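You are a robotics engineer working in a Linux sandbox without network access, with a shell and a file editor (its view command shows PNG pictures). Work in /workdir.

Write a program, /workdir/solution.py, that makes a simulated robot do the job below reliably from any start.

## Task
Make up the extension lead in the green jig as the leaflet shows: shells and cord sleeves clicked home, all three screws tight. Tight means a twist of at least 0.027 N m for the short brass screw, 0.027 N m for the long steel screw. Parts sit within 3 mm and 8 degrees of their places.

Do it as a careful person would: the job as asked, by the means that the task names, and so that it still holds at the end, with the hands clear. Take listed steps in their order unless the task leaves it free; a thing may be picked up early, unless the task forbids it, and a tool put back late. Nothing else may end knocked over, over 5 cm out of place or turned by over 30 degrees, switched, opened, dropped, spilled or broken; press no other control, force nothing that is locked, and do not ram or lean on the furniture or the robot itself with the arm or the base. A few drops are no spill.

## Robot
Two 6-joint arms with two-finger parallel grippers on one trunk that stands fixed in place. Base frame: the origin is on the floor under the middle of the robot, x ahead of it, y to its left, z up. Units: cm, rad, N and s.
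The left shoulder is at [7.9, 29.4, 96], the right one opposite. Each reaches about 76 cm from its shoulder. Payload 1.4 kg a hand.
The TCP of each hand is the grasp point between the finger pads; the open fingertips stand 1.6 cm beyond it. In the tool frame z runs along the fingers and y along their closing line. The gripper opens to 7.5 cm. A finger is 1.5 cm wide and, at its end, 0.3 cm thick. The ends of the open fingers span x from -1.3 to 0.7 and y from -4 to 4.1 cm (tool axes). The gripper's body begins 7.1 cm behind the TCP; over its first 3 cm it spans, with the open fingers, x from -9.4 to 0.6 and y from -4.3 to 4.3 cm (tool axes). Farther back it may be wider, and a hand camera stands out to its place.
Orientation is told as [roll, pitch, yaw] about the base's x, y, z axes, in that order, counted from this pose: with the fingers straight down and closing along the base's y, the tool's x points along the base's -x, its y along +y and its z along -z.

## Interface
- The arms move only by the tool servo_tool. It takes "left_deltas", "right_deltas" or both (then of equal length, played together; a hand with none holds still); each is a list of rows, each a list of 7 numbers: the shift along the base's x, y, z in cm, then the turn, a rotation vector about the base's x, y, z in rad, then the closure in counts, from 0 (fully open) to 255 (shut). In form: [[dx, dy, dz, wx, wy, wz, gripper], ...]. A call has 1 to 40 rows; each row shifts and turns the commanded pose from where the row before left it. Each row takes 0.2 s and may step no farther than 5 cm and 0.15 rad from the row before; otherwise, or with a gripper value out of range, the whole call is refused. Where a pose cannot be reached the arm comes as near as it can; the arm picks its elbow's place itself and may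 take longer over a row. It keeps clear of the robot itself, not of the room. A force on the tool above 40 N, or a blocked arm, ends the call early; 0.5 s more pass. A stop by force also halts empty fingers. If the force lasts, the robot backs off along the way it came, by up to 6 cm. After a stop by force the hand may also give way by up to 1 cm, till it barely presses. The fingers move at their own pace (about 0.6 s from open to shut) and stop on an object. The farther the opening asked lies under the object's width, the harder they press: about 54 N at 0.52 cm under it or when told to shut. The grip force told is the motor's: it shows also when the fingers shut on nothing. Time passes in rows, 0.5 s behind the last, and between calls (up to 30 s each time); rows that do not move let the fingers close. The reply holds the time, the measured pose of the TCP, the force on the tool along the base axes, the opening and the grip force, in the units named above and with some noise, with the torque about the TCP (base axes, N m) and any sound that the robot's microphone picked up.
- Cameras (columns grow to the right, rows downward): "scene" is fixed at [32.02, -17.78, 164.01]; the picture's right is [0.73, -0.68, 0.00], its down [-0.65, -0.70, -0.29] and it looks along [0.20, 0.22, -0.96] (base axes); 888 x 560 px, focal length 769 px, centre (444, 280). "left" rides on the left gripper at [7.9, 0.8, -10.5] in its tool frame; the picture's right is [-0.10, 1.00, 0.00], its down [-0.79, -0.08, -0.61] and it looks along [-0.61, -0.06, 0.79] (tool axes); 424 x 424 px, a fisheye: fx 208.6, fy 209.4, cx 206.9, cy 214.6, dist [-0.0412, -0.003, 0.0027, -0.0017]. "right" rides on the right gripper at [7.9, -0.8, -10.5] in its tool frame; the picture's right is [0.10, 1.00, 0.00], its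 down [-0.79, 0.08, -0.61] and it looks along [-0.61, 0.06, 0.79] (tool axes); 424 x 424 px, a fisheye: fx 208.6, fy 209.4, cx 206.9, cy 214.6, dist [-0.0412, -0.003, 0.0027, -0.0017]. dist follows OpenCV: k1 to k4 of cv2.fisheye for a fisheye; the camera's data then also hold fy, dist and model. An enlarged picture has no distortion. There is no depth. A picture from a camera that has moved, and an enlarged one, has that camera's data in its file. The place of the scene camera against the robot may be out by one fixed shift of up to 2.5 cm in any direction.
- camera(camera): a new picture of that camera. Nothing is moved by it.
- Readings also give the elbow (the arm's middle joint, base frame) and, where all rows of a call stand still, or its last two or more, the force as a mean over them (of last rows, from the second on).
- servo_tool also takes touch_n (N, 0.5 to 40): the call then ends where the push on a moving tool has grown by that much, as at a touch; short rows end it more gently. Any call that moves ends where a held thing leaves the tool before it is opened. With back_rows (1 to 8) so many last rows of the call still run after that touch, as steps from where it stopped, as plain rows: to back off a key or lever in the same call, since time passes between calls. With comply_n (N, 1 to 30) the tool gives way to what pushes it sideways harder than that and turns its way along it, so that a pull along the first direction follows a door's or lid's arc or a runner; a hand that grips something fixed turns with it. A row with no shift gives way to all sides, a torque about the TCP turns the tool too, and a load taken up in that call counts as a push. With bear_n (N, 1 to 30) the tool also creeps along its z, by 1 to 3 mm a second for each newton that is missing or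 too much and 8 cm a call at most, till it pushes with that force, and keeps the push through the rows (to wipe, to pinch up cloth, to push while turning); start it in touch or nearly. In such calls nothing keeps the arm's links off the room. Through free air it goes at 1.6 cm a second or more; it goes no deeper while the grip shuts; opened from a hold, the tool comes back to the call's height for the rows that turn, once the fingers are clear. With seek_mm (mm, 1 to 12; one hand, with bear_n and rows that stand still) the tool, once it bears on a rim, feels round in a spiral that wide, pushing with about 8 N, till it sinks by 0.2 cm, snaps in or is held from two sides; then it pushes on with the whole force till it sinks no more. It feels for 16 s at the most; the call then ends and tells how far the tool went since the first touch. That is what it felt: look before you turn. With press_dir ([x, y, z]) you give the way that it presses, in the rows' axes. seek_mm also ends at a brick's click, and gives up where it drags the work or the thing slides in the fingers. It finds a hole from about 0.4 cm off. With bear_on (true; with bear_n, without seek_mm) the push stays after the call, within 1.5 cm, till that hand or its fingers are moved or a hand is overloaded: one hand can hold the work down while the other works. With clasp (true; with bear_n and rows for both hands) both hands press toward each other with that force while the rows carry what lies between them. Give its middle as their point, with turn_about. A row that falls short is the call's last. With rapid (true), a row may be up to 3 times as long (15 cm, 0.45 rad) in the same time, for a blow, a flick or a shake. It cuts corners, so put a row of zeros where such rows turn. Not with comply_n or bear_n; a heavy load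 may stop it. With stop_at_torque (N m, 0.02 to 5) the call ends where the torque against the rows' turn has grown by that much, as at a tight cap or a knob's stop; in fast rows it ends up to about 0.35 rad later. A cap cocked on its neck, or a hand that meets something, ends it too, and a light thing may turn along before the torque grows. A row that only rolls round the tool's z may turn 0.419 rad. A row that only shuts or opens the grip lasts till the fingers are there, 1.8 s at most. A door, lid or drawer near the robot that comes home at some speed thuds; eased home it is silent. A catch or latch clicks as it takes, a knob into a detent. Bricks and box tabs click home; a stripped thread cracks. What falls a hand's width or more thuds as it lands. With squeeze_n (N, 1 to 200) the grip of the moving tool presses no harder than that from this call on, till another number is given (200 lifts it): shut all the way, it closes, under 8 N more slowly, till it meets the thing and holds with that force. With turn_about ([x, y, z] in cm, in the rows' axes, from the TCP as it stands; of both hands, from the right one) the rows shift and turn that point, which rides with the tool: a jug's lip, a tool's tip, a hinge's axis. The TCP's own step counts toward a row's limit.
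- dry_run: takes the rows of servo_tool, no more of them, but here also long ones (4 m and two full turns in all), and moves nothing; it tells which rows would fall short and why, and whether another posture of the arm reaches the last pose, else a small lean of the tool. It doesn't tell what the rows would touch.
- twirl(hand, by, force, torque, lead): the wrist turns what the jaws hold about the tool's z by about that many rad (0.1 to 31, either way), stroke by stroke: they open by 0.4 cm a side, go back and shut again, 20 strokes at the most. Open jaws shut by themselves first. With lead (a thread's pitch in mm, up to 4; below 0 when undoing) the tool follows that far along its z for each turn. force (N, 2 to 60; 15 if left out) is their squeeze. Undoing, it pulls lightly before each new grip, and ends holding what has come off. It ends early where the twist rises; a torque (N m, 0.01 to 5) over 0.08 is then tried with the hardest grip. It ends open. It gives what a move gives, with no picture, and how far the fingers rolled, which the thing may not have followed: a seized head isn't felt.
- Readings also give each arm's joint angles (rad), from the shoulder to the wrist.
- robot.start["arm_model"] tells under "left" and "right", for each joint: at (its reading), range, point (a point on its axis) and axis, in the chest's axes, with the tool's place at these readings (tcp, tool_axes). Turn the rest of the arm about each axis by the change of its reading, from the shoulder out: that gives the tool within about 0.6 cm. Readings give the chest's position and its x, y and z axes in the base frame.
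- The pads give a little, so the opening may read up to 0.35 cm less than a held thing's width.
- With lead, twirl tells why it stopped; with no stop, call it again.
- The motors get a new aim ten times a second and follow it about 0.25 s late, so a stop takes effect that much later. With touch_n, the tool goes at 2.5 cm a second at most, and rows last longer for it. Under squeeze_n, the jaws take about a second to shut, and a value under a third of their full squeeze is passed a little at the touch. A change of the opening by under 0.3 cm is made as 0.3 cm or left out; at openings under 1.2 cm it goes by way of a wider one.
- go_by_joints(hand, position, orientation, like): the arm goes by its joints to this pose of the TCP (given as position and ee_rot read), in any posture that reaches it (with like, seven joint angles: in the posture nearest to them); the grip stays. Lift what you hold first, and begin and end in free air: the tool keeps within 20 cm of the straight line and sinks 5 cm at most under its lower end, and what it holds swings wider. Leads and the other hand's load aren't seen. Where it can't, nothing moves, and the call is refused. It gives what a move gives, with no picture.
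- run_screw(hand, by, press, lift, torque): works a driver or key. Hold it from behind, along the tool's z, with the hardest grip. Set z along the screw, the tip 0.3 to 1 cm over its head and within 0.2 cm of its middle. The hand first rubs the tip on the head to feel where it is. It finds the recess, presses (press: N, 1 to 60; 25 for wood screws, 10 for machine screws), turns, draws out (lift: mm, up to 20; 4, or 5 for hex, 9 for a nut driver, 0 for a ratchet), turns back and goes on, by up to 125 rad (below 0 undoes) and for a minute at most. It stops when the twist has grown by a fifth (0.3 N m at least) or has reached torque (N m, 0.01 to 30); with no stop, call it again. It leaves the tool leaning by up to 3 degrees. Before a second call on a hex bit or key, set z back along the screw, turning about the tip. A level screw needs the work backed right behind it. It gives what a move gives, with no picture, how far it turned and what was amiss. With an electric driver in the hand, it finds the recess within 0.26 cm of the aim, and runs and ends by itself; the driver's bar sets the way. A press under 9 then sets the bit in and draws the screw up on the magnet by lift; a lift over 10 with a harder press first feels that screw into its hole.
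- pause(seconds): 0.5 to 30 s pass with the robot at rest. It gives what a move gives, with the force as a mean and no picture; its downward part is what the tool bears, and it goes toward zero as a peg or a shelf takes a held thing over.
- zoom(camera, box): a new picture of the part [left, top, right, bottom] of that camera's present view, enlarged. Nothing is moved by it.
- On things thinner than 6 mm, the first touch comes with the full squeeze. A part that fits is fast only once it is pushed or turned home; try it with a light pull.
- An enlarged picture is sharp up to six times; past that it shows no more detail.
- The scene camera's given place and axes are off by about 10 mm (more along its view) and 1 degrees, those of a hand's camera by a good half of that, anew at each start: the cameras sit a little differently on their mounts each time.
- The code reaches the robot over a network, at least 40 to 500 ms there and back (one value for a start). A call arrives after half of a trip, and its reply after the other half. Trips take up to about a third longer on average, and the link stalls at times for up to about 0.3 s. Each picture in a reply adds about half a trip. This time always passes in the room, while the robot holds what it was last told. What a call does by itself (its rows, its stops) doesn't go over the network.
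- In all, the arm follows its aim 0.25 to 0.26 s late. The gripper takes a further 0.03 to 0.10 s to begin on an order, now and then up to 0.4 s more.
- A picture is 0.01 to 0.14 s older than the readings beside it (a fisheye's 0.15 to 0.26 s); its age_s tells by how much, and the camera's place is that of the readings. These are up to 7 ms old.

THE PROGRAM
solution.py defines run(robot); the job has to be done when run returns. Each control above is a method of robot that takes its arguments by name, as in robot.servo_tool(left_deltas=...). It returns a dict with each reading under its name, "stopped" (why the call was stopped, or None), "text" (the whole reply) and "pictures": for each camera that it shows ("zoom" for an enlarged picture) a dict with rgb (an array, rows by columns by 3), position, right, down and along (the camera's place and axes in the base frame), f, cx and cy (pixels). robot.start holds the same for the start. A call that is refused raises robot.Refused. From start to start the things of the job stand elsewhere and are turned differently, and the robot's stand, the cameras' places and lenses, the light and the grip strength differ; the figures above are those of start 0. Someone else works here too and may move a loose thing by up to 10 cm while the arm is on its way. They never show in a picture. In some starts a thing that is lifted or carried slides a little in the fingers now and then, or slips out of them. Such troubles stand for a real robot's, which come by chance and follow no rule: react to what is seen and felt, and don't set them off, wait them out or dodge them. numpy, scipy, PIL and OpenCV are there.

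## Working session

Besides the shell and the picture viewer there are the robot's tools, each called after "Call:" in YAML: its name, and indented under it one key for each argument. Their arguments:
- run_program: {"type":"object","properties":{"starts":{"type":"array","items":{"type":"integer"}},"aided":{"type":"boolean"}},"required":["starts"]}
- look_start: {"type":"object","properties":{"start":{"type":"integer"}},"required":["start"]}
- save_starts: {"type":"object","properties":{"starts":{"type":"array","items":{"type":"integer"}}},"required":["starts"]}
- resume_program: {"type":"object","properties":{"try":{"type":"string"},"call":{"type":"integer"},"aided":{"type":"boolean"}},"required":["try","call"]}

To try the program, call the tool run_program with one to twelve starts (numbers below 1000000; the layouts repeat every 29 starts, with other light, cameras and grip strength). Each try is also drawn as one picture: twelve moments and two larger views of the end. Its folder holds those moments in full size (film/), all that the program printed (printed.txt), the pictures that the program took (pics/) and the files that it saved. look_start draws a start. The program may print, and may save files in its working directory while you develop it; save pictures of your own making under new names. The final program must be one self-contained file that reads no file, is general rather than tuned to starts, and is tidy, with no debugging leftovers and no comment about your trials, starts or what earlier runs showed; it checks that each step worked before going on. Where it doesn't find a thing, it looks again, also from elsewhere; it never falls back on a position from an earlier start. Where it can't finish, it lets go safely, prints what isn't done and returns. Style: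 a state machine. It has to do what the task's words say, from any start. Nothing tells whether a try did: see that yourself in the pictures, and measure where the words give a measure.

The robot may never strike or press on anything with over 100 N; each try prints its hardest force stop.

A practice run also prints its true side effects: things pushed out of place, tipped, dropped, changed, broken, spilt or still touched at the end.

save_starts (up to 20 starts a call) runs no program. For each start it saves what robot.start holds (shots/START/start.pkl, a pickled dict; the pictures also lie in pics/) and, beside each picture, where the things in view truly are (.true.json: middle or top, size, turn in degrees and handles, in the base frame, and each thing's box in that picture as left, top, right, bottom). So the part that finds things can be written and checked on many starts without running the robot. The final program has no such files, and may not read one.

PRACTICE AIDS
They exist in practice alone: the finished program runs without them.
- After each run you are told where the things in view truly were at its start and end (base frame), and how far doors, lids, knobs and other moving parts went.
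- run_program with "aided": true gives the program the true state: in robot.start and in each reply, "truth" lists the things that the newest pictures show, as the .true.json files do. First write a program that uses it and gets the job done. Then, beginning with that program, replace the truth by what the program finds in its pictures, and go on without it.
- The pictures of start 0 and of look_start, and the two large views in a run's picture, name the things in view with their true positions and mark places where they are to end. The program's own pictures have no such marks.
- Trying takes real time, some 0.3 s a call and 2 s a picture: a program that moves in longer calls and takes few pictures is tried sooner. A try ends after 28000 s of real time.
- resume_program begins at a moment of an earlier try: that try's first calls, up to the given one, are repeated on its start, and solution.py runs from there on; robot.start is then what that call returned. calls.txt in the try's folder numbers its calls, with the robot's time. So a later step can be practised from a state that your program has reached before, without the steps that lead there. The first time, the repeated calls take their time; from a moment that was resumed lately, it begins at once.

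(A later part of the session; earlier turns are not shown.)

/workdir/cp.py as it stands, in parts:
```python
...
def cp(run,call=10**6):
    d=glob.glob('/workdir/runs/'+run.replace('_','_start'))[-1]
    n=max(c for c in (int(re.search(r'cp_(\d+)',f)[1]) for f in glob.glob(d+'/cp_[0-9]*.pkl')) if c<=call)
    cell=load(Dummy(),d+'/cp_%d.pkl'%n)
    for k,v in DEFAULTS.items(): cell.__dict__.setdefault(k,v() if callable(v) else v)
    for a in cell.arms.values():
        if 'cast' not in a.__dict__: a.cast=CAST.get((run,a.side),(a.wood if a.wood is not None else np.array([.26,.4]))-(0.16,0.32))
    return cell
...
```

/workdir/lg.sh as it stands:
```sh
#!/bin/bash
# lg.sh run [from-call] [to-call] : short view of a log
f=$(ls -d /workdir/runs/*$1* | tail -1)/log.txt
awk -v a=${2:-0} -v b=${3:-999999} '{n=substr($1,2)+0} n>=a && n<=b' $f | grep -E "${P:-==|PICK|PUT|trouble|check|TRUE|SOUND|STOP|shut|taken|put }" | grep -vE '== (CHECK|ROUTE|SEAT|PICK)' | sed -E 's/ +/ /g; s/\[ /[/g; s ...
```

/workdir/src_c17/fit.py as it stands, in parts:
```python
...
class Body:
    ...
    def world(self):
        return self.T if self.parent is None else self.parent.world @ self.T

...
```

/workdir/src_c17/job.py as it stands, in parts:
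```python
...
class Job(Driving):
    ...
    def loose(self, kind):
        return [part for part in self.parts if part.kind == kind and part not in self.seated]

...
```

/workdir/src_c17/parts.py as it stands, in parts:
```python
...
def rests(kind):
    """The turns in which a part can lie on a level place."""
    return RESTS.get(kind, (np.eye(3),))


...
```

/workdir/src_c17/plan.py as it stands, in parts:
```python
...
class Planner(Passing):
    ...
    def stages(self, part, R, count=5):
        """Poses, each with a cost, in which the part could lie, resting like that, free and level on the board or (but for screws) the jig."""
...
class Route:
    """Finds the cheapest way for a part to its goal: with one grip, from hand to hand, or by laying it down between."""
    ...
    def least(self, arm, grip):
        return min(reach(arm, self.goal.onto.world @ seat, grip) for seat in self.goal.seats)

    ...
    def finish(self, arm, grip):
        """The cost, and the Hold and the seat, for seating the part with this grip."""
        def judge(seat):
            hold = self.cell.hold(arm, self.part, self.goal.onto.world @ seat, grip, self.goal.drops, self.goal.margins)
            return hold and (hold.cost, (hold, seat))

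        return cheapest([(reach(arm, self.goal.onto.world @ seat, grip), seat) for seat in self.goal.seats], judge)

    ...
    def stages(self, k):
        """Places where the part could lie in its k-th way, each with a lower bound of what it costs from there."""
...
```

```bash
cd /workdir; cat src/handling.py; cat cp.py; cat off.sh; cat t6.py
```

```text
from search import *

# ---------------------------------------------------------------- taking parts up and putting them down

HOVER, SQUEEZE, PUSHES = 2.2, 15, (6, 11, 15, 18, 21, 24, 27, 30)
PICK_DROPS, MARGINS, NECK = (0, 0.04, 0.08), (0.55, 0.35, 0.22), (-0.6, 0, 0)


class Hold:
    """An arm with a grip on a part: the hand's pose, how far it stays too high, the opening to come and go with, the cost."""

    def __init__(self, arm, grip, T, drop, opening, cost):
        self.arm, self.grip, self.T, self.drop, self.opening, self.cost = arm, grip, T, drop, opening, cost


def fits(width, part, grip):
    """Whether fingers that have shut to that width can have the part between them."""
    widest = grip.width + (0.03 if part.kind.endswith("screw") else 0.2)
    return max(grip.width - 0.4, 0.35 * grip.width) < width < widest or grip.rough and width > 0.09


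def sideways(T):
    return T[2, 2] > -0.39


def way_out(T):
    """Upward, but along the faces of the fingers; backward for a hand that comes from the side."""
    return -T[:3, 2] if sideways(T) else unit(UP - T[2, 1] * T[:3, 1])


def backed(T, distance):
    return shift(*distance * way_out(T)) @ T


def strain(arm, *poses):
    """A cost for coming near the arm's limits at these poses; infinite beyond them."""
    cost = 0.0
    for T in poses:
        q = arm.joints_for(T)
        if slack(q) < 0.04 or q[2] < 0.56:
            return np.inf
        cost = max(cost, 0.4 / np.sin(min(q[2] - FORE_BEND, 1.5)) - 0.4 + 3 * max(0, 0.12 - slack(q)) + 4 * max(0, 0.75 - q[2]))
    return cost


class Handling(Finder):
    def hold(self, arm, part, P, grip, drops=(0,), margins=MARGINS):
        """The Hold for this grip on the part if it were at P (or so little above it), or None."""
        if grip.T[:3, 2] @ P[2, :3] > -0.4 or strain(arm, P @ grip.T, raised(P @ grip.T, HOVER)) == np.inf:
            return None
        things = self.obstacles(part)
        for drop in drops:
            T = raised(P @ grip.T, drop)
            if gap(arm.solids(T, grip.width), things, 0.1) < 0.05:
                continue
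            beside = things + [Body(raised(P, drop), part.solid)]
            rooms = []
            for margin in margins:
                room = 0.25
                for height in (0.2, 0.9, 1.8):
                    room = room > 0.04 and gap(arm.solids(backed(T, height), grip.width + 2 * margin), beside, room)
                if room > 0.04 and gap(arm.solids(T, grip.width + 2 * margin)[:2], beside, 0.1) > 0.02:
                    rooms.append((4 * max(0, 0.2 - room) + 0.55 - margin, margin))
                    if room >= 0.2:
                        break
            if rooms:
                cost, margin = min(rooms)
                return Hold(arm, grip, T, drop, grip.width + 2 * margin, cost + strain(arm, T, raised(T, HOVER)) + 1.5 * (drop - drops[0]))
        return None

    def unsettle(self, part):
        """Allow for a part having been knocked, or having slid between the fingers."""
        holder = next((arm for arm in self.arms.values() if arm.held is part), None)
        if holder is None:
            part.doubt((0.4, 0.4, 0.12, 0.03, 0.03, 0.15), pose(None, part.middle))
        else:
            part.doubt((0.3, 0.02, 0.3, 0.02, 0.2, 0.02), holder.T @ shift(0, 0, 1))
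        if part.kind == "prong":
            part.doubt((0, 0, 0, 0.2, 0.05, 0), part.world @ shift(0, 0, 0.15))

    def outbid(self, part, shots):
        """Search widely round a part; if another pose suits the pictures clearly better, leave it there, in doubt."""
        T, cov, views = part.T, part.cov, [(shot, [part], self.screens) for _, shot in shots]
        self.unsettle(part)
        bids = [(Fit(views, [part]).solve((1.6, 1.0)).evidence() + 4, T)]
        for order in (views, views[::-1])[:len(views)]:
            part.T = T
            fit = Fit(order, [part]).search(4)
            bids.append((fit.evidence() - 0.4 * fit.u @ fit.u, part.T))
        part.T = max(bids, key=lambda bid: bid[0])[1]
        if part.T is T:
            part.cov = cov
        return part.T is not T

    def sight(self, arms, part, radius=None, also=(), point=None, search=False):
        """Look from one or both hands at a part that should be about where it is known to be, and place it better."""
        point, radius = part.middle if point is None else point, radius or part.solid.radius + 1.5
        shots, before = [(arm, arm.picture(point, radius)) for arm in arms], (part.T, part.cov)
        held = any(arm.held is part for arm in self.arms.values())
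        for attempt, search in enumerate((search, True)):
            fit = self.fit(shots, [part, *also], search)
            if attempt == 0 and fit.lengths(self.jig)[1] > 250 and fit.share(self.jig) < 0.28:
                fit.undo()
                self.find_jig(arms[-1])
                fit = self.fit(shots, [part, *also], search)
            if len(shots) > 1 and fit.share(None, shots[1][1]) < 0.35:
                fit.undo()
                shots = shots[:1]
                fit = self.fit(shots, [part, *also], search)
            if part.solid.brass and self.outbid(part, shots):
                fit.start[0] = part.T
                fit = Fit(fit.views, fit.free, fit.start).adopt().solve((2.5, 1.6, 1.0))
                self.note("outbid", shots[0][0], fit)
            if fit.share() > 0.33 and fit.evidence(part) > (-1.5 if held else 8 if part.kind in ("prong", "rail") else 4):
                self.accept(fit)
                return fit
            fit.undo()
            self.unsettle(part)
        part.T, part.cov = before
        raise Lost("the %s is not where it was" % part.kind)

    def eyes(self, arm, part, P, T):
        """The hands that watch the part at P while this hand is at T."""
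        points = apply(P, part.solid.outline[::len(part.solid.outline) // 40])
        return [arm] + [self.other(arm)] * self.post_spotter(arm, apply(P, part.solid.middle), T, points)

    def grasp(self, part, hold, squeeze):
        """Shut the fingers on a part; tells the hands that watch it, and by what motion the hand missed its grip."""
        arm, grip = hold.arm, hold.grip
        arm.grip(hold.opening)
        self.go(arm, backed(part.world @ grip.T, HOVER))
        eyes = self.eyes(arm, part, part.world, part.world @ grip.T)
        arm.settle(backed(part.world @ grip.T, HOVER - 0.4), within=(0.25, 0.25, 0.3), angle=0.03)
        part.doubt((0.06, 0.06, 0.02, 0.01, 0.01, 0.02), pose(None, part.middle))
        self.sight(eyes, part)
        arm.settle(backed(part.world @ grip.T, 0.8), within=(0.1, 0.1, 0.15), angle=0.02)
        self.sight(eyes, part)
        T = raised(part.world @ grip.T, hold.drop)
        if slack(arm.joints_for(T)) < 0:
            raise Stuck("the %s lies out of reach" % part.kind)
        touches = gap(arm.solids(raised(T, -0.12), hold.opening), self.obstacles(part), 0.1) < 0.02
        if sideways(T):
            arm.settle(T, within=0.07, angle=0.025)
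        else:
            arm.lower(raised(T, -0.15 * touches))
        off = twist(inv(part.world @ grip.T) @ arm.T)
        arm.grip(0, squeeze)
        self.note("shut", off, arm.width, grip.width, arm.grip_force)
        if not fits(arm.width, part, grip):
            arm.grip(hold.opening)
            arm.rise(HOVER, way=way_out(arm.T))
            raise Lost("the fingers missed the %s" % part.kind)
        return eyes, off

    def pick(self, part, hold, squeeze=SQUEEZE, lift=3.0):
        arm, grip = hold.arm, hold.grip
        eyes, off = self.grasp(part, hold, squeeze)
        arm.take_over(part, grip, off, (0.07, 0.03, 0.07, 0.03, 0.03, 0.015))
        arm.rise(lift)
        if grip.width > 0.8:
            self.sight(eyes, part)

    def bear_down(self, arm, point, most=PUSHES[-1]):
        """Press down with a point of the hand, harder and harder, till something clicks home."""
        heard, led = arm.clicks, np.zeros(6)
        for force in PUSHES:
            step, snapped = arm.give(-force * UP, point) - led, arm.clicks > heard
            stopped = arm.lead(step, 4, 2)
            led = 0 * led if stopped else led + step
            self.note("press", force, arm.force, apply(arm.T, point))
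            if stopped or snapped or force >= most:
                break
        arm.lead(-led, 6)
        self.jog_jig()

    def let_go(self, arm, opening, onto=None):
        part, arm.held = arm.held, None
        part.attach(onto)
        arm.grip(opening)
        arm.rise(HOVER, way=way_out(arm.T))
        part.doubt((0.1, 0.1, 0.15, 0.04, 0.04, 0.04), pose(None, part.middle), anew=True)

    def put(self, hold, onto, seat, mouth, push=0, tries=4):
        """Lower the held part onto its seat on another body, and push it so hard; it begins to enter at the mouth's height."""
        arm = hold.arm
        part, drop = arm.held, hold.drop
        fiddly = part.kind in ("prong", "rail") and onto is not self.board
        threading = part.kind.endswith("screw") and onto is not self.board

        def aim(height):
            idle_spin = twist(arm.meant_grip.T @ part.T)[5] * (part.kind == "screwdriver")
            return raised(onto.world @ seat, height) @ pose(rz(idle_spin)) @ inv(part.T)

        def point():
            return apply(part.T, np.r_[part.solid.middle[:2], part.solid.low[2]])

        self.go(arm, aim(mouth + 1.2))
        eyes = self.eyes(arm, part, raised(onto.world @ seat, mouth), aim(mouth))
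        arm.settle(aim(mouth + 0.7), point(), within=(0.25, 0.25, 0.25), angle=0.03)
        self.sight(eyes, part, also=[onto])
        for attempt in range(tries):
            if slack(arm.joints_for(aim(drop))) < 0 or gap(arm.solids(aim(drop + 0.3)), self.obstacles(), 0.1) < 0:
                raise Stuck("the %s has shifted between the fingers" % part.kind)
            arm.settle(aim(mouth + 0.2), point(), within=(0.06, 0.06, 0.1))
            self.sight(eyes, part, also=[onto])
            aside = shift(*rz(2.4 * attempt)[0] * 0.07 * (attempt > 1))
            arm.settle(aside @ aim(mouth + 0.1), point(), within=(0.05, 0.05, 0.15))
            arm.set_on(aside @ aim(drop + (0 if fiddly else 0.1)), point())
            self.note("put", arm.miss(aim(drop), point()), arm.force)
            part.doubt((0.02, 0.01, 0.02, 0.01, 0.1 if fiddly else 0.04, 0.01), arm.T @ shift(0, 0, 1.4))
            if fiddly:
                self.sight(eyes, part, also=[onto])
                self.note("proud", part.proud(onto.world @ seat), twist(inv(onto.world @ seat) @ part.world))
            if part.proud(onto.world @ seat) < (mouth - 0.12 if fiddly else drop + (0.4 if threading else min(0.75, mouth))):
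                break
            arm.rise(0.6, point())
            self.jog_jig()
        else:
            raise Stuck("the %s does not go in" % part.kind)
        if push:
            arm.grip(0, 200)
            self.bear_down(arm, apply(part.T, NECK), push)
        self.let_go(arm, hold.opening, onto)
        self.jog_jig()
        part.T = seat
        self.sight(eyes, part, also=[onto])
        self.note("seat", part.kind, twist(inv(seat) @ part.T))

    def withdraw(self, arm):
        """Draw a hand back from the other hand, or up from whatever it is near."""
        other = self.other(arm)
        solids = arm.solids(arm.T, loaded=True)
        if arm.held is None and gap(solids, other.bodies + [other.held] * (other.held is not None), 1.5) < 1.5:
            arm.glide(shift(*-4.0 * arm.T[:3, 2]), step=0.4)
        elif gap(solids, self.obstacles(), 1.5) < 1.5:
            arm.rise(HOVER, way=way_out(arm.T) if arm.held is None else UP)
        self.make_room(arm)

    def fingertip(self, spot, turns, fits_at, pitches=WIDE[:5], opening=0.0):
        """The cost, and the arm, its pose and its fingertip's point, for touching a spot with both fingers shut, or with one."""
        def judge(item):
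            cost, arm, T, point = item
            room = fits_at(arm, T)
            return room > 0.03 and (cost + 4 * (0.2 - room), (arm, T, point))

        options = []
        for arm, yaw, pitch, side in product(self.arms.values(), turns, pitches, (1, -1) if opening else (0,)):
            R, point = rz(yaw) @ DOWN @ ry(pitch), pad_point(pitch, 0.03) + (0, side * (opening / 2 + 0.15), 0)
            T = pose(R, spot - R @ point)
            cost = strain(arm, T, raised(T, HOVER)) + 3 * (pitch - 0.1) ** 2
            if cost < np.inf:
                q = arm.joints_for(T)
                yielding = np.abs(jacobian(arm.side, q, apply(forward(arm.side, q), point))[2] / STIFFNESS).max()
                cost += 0.1 * np.abs(q - arm.q).sum() + max(0, 0.35 - slack(q)) + 5 * max(0, yielding - 0.6)
                options.append((cost, (cost, arm, T, point)))
        return cheapest(options, judge)

    def come_over(self, arm, T, point, part, under=None, opening=0.0):
        """Bring the fingers just over their pose T by a part, looking at it and at what is under it; tells T as it is then known."""
        anchor = under or part
        beside = apply(inv(anchor.world), apply(T, point))
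        arm.grip(opening, SQUEEZE)
        self.go(arm, raised(T, 1.6))
        for height, within in ((1.2, 0.25), (0.6, 0.07)):
            arm.settle(raised(T, height), point, within=(within, within, 0.3), angle=0.03)
            self.sight([arm], part, also=[under] if under else [])
            T = shift(*apply(anchor.world, beside) - apply(T, point)) @ T
        return T

    def press(self, part, seat, spot):
        """Press on a spot of a part that lies on its seat, harder and harder; tells whether it has clicked home and stayed."""
        things, P = self.obstacles(), part.parent.world @ seat
        turns = np.arctan2(P[1, 0], P[0, 0]) + np.radians(spot.turns)
        best = self.fingertip(np.r_[apply(P, spot.place)[:2], apply(part.world, spot.place)[2]], turns,
                              lambda arm, T: gap(arm.solids(raised(T, 0.25), spot.opening), things, 0.2), spot.pitches, spot.opening)[1]
        if best is None:
            return False
        (arm, T, point), before = best, part.T
        T = self.come_over(arm, T, point, part, part.parent, spot.opening)
        if np.linalg.norm((part.T - before)[:2, 3]) > 0.25:
            raise Lost("the %s has been moved" % part.kind)
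        arm.lower(raised(T, -0.1), point, 0.1)
        heard = arm.clicks
        self.bear_down(arm, point)
        arm.rise(HOVER)
        if arm.clicks > heard:
            part.T = seat
            part.doubt((0.04, 0.04, 0.02, 0.008, 0.008, 0.01), anew=True)
            return True
        part.doubt((0.05, 0.05, 0.2, 0.04, 0.04, 0.02), pose(None, part.middle), anew=True)
        self.sight([arm], part, also=[part.parent])
        return False
"""offline: cell=cp('071_33',410) loads the checkpoint at or before that call"""
from exp import *
import re
class Dummy:
    start={}; Refused=Exception
def cp(run,call=10**6):
    d=glob.glob('/workdir/runs/'+run.replace('_','_start'))[-1]
    n=max(c for c in (int(re.search(r'cp_(\d+)',f)[1]) for f in glob.glob(d+'/cp_[0-9]*.pkl')) if c<=call)
    cell=load(Dummy(),d+'/cp_%d.pkl'%n)
    for k,v in DEFAULTS.items(): cell.__dict__.setdefault(k,v() if callable(v) else v)
    for a in cell.arms.values():
        if 'cast' not in a.__dict__: a.cast=CAST.get((run,a.side),(a.wood if a.wood is not None else np.array([.26,.4]))-(0.16,0.32))
    return cell
CAST={('071_34','left'):np.array([.19,.11]),('071_34','right'):np.array([.21,.14])}
DEFAULTS=dict(dragged=lambda:np.zeros(3),heard=0,jammed=False,false_leads=list,unregistered=list,unlearnt=list,unsurveyed=list,overview=list)
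import json
def rundir(run): return glob.glob('/workdir/runs/'+run.replace('_','_start'))[-1]
@cache
def files(run):
    fs=sorted(int(os.path.basename(f).split('_')[0]) for f in glob.glob(rundir(run)+'/pics/*_zoom.png'))
    cs=[int(l.split()[0]) for l in open(rundir(run)+'/calls.txt') if l.strip().endswith('zoom')]
    assert len(fs)<=len(cs),(len(fs),len(cs))
    return dict(zip(cs,fs))
def pic(run,n):
    f=rundir(run)+'/pics/%03d_zoom'%files(run)[n]; p=json.load(open(f+'.json')); p['rgb']=np.array(Image.open(f+'.png').convert('RGB')); return p
def piclist(run,lo=0,hi=10**6): return sorted(n for n in files(run) if lo<=n<=hi)
@cache
def trace(run):
    rows=[]
    for l in open(rundir(run)+'/trace.txt'):
        m=re.match(r'(\d+) (\w) n.*\| at +(\S+) +(\S+) +(\S+) w(\S+)',l)
        if m: rows.append((int(m[1]),m[2],np.array([float(m[k]) for k in (3,4,5)]),float(m[6])))
    return rows
def seen(cell,run,n):
    """the arm and the Shot of recorded picture n; the arm is put where it then was"""
    p=pic(run,n); opts=[]
    for arm in cell.arms.values():
        rows=[r for r in trace(run) if r[0]<n and r[1]==arm.side[0]]
        read=camera_pose(p)@inv(arm.told_mount); q=inverse(arm.side,read)
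        if rows and q is not None: opts.append((np.linalg.norm(apply(arm.pose_at(q),(0,0,TIP_Z))-rows[-1][2]),arm.side,read,rows[-1][3]))
    _,side,read,w=min(opts,key=lambda o:o[0]); arm=cell.arms[side]; arm.width=w
    for b,s in zip(arm.fingers,(1,-1)): b.T=shift(0,s*w/2,0)
    arm.moved_to(read)
    return arm,Shot(p,Body(np.eye(4),None,arm.camera).doubt((0.01,0.01,0.08,0.001,0.001,0.001)),arm.cast)
def calls(run,pat): return [int(l[1:].split()[0]) for l in open(rundir(run)+'/log.txt') if re.search(pat,l)]
#!/bin/bash
# off.sh script.py : run an offline script with its logs in runs_off
cd /workdir/runs_off; f=$1; shift; python3 /workdir/$f "$@"
# kinematic dry run of the job from a checkpoint: t6.py run cp [python]
from mock import *
run=sys.argv[1]; old=mock(run,sys.argv[2]); cell=Job.__new__(Job); cell.__dict__.update(old.__dict__); old.robot.r.cell=cell
for a in cell.arms.values(): a.__dict__.setdefault('clicks',0)
for p in cell.parts: p.__dict__.setdefault('turns',0.); p.snaps=2
for k,v in dict(dragged=np.zeros(3),unregistered=[],unlearnt=[],unsurveyed=[],overview=[],false_leads=[],heard=0,jammed=False,berth=BERTH,grip=None,failed=None,jig_home=None,stowed=True,trouble=None,todo=list(LEAFLET),seated=[],tight=[],part=None,route=None,how=None,troubles=0,state=State.NEXT).items(): cell.__dict__.setdefault(k,v)
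cell.todo=LEAFLET[len(cell.seated):]; cell.berth=BERTH
_give=Arm.give
def give(s,f,p):
    s.clicks+=int(abs(f[2])==15); return _give(s,f,p)
Arm.give=give
for a in cell.arms.values(): a.__dict__.setdefault('cast',np.zeros(2))
Driving.stands_firm=lambda s:True
_roll=Arm.roll
Arm.roll=lambda s,a,*b,**k:(_roll(s,a,*b,**k),a<0 and cell.slack_screws[0].turns>5.5)[1]
Detecting.revisit=Detecting.seek=lambda s,*p:None
LIMIT[:]=[600,"FIND"]
exec(sys.argv[3] if len(sys.argv)>3 else '')
go(cell)
print(os.popen("grep -E '%s' log.txt | grep -vE '== (CHECK|NEXT|ROUTE|SEAT|PICK)' | sed -E 's/ +/ /g' | cut -c1-130"%os.environ.get('P','==|route|step|trouble|shove|detour')).read())
```

```bash
cd /workdir; cat > t42.py <<'EOF'
from cp import *
import time
cell=cp('088_104',400)
print(cell.state, [s.kind for s in cell.todo], cell.dragged)
goal=cell.goal()
print('onto',np.round(goal.onto.world,2))
for p in cell.parts: print(p.kind, p in cell.seated, np.round(p.world[:3,3],2))
part=cell.loose('prong')[0]
print(np.round(part.world,2))
r=Route(cell,part,goal)
print(len(goal.seats),[np.round(s[:3,3],2) for s in goal.seats])
for arm,grip in r.pairs:
    l=r.least(arm,grip)
    if l<np.inf:
        c,how=r.finish(arm,grip)
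        print(arm.side,np.round(grip.T[:3,3],2),np.round(grip.T[:3,2],2),np.round(grip.T[:3,1],2),round(grip.cost,2),round(l,2),c)
for k in range(len(rests('prong'))):
    st=r.stages(k)
    print(k,len(st),sum(a<np.inf for _,a,_ in st))
EOF
time ./off.sh t42.py; P="==|route|step|trouble|shove|drag" ./lg.sh 088_start104 200 480 | head -60
```

```text
State.PICK ['prong', 'rail', 'rail', 'black sleeve', 'white sleeve', 'cream upper shell', 'white upper shell', 'steel screw', 'steel screw', 'brass screw'] [ 2.21  -3.706  0.   ]
onto [[ 1.   -0.01 -0.    4.45]
 [ 0.01  1.    0.01 -0.38]
 [ 0.   -0.01  1.    1.37]
 [ 0.    0.    0.    1.  ]]
cream lower shell True [ 2.17 -6.15  1.34]
white lower shell True [ 4.45 -0.38  1.37]
white upper shell False [-11.5   0.8   0.6]
black sleeve False [14.8  -2.6   1.05]
white sleeve False [14.8   3.2   1.05]
screwdriver False [-28.8   6.3   0. ]
cream upper shell False [-20.52   0.48   0.01]
rail False [-35.91  -3.85  -0.4 ]
rail False [-21.24  -8.81   0.53]
prong False [-13.08 -11.72  -0.67]
prong True [ 2.21 -1.3   1.94]
brass screw False [-29.6    1.85   0.29]
steel screw False [-26.49 -10.7    0.3 ]
steel screw False [-25.8   -4.41   0.3 ]
[[ -0.99  -0.02  -0.16 -13.08]
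 [  0.16  -0.03  -0.99 -11.72]
 [  0.02  -1.     0.03  -0.67]
 [  0.     0.     0.     1.  ]]
1 [array([-2.25,  0.95,  0.55])]
left [-0.57  0.    1.65] [ 0.41  0.   -0.91] [ 0. -1.  0.] 0.4 1.52 1.9640945276769226
left [-0.82  0.    1.65] [ 0.41  0.   -0.91] [ 0. -1.  0.] 0.4 1.37 1.3736938417210758
left [-0.87  0.    1.59] [ 0.56  0.   -0.83] [ 0. -1.  0.] 0.62 0.52 0.5159615617519376
right [-0.22  0.    1.67] [-0.21  0.   -0.98] [0. 1. 0.] 0.1 0.53 0.8871080293416688
right [-0.13  0.    1.65] [-0.41  0.   -0.91] [0. 1. 0.] 0.39 0.22 inf
right [-0.08  0.    1.59] [-0.56  0.   -0.83] [0. 1. 0.] 0.73 0.16 inf
right [0.06 0.   1.64] [-0.56  0.   -0.83] [ 0. -1.  0.] 1.23 0.32 0.320453581034445
right [-0.47  0.    1.67] [-0.21  0.   -0.98] [0. 1. 0.] 0.3 0.61 0.6677238062571964
right [-0.38  0.    1.65] [-0.41  0.   -0.91] [0. 1. 0.] 0.59 0.23 0.5282769342643987
right [-0.33  0.    1.59] [-0.56  0.   -0.83] [0. 1. 0.] 0.93 0.16 inf
right [-0.19  0.    1.64] [-0.56  0.   -0.83] [ 0. -1.  0.] 1.43 0.33 0.33172913587500674
right [1.22 0.   1.49] [-0.21  0.   -0.98] [0. 1. 0.] 0.32 0.36 inf
right [1.21 0.   1.47] [-0.41  0.   -0.91] [0. 1. 0.] 0.45 0.2 inf
right [1.34 0.   1.41] [-0.56  0.   -0.83] [0. 1. 0.] 0.67 0.15 inf
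right [1.29 0.   1.51] [-0.41  0.   -0.91] [ 0. -1.  0.] 0.7 1.14 inf
right [1.46 0.   1.46] [-0.56  0.   -0.83] [ 0. -1.  0.] 1.02 0.27 inf
right [1.47 0.   1.49] [-0.21  0.   -0.98] [0. 1. 0.] 0.38 0.34 inf
right [1.46 0.   1.47] [-0.41  0.   -0.91] [0. 1. 0.] 0.45 0.19 inf
right [1.59 0.   1.41] [-0.56  0.   -0.83] [0. 1. 0.] 0.67 0.14 inf
right [1.54 0.   1.51] [-0.41  0.   -0.91] [ 0. -1.  0.] 0.7 1.03 inf
right [1.71 0.   1.46] [-0.56  0.   -0.83] [ 0. -1.  0.] 1.02 0.26 inf
0 60 7
1 60 0
2 60 0
3 60 45
[216] route cream lower shell 1.873
[233] step SEAT 0.079 True
[261] == PRESS cream lower shell real 749 cpu 122
[284] == NEXT white lower shell real 775 cpu 124
[284] route white lower shell 2.689
[305] step SEAT 0.826 True
[327] == PRESS white lower shell real 857 cpu 139
[349] == NEXT prong real 880 cpu 140
[349] route prong 6.649
[349] route prong 1.577
[372] step SEAT 0.313 True
[400] == NEXT prong real 1016 cpu 165
[400] route prong inf
[400] == FREE prong real 1032 cpu 168
[450] route prong inf
[450] == FREE prong real 1190 cpu 197
real	0m11.741s
user	0m11.338s
sys	0m0.385s
```

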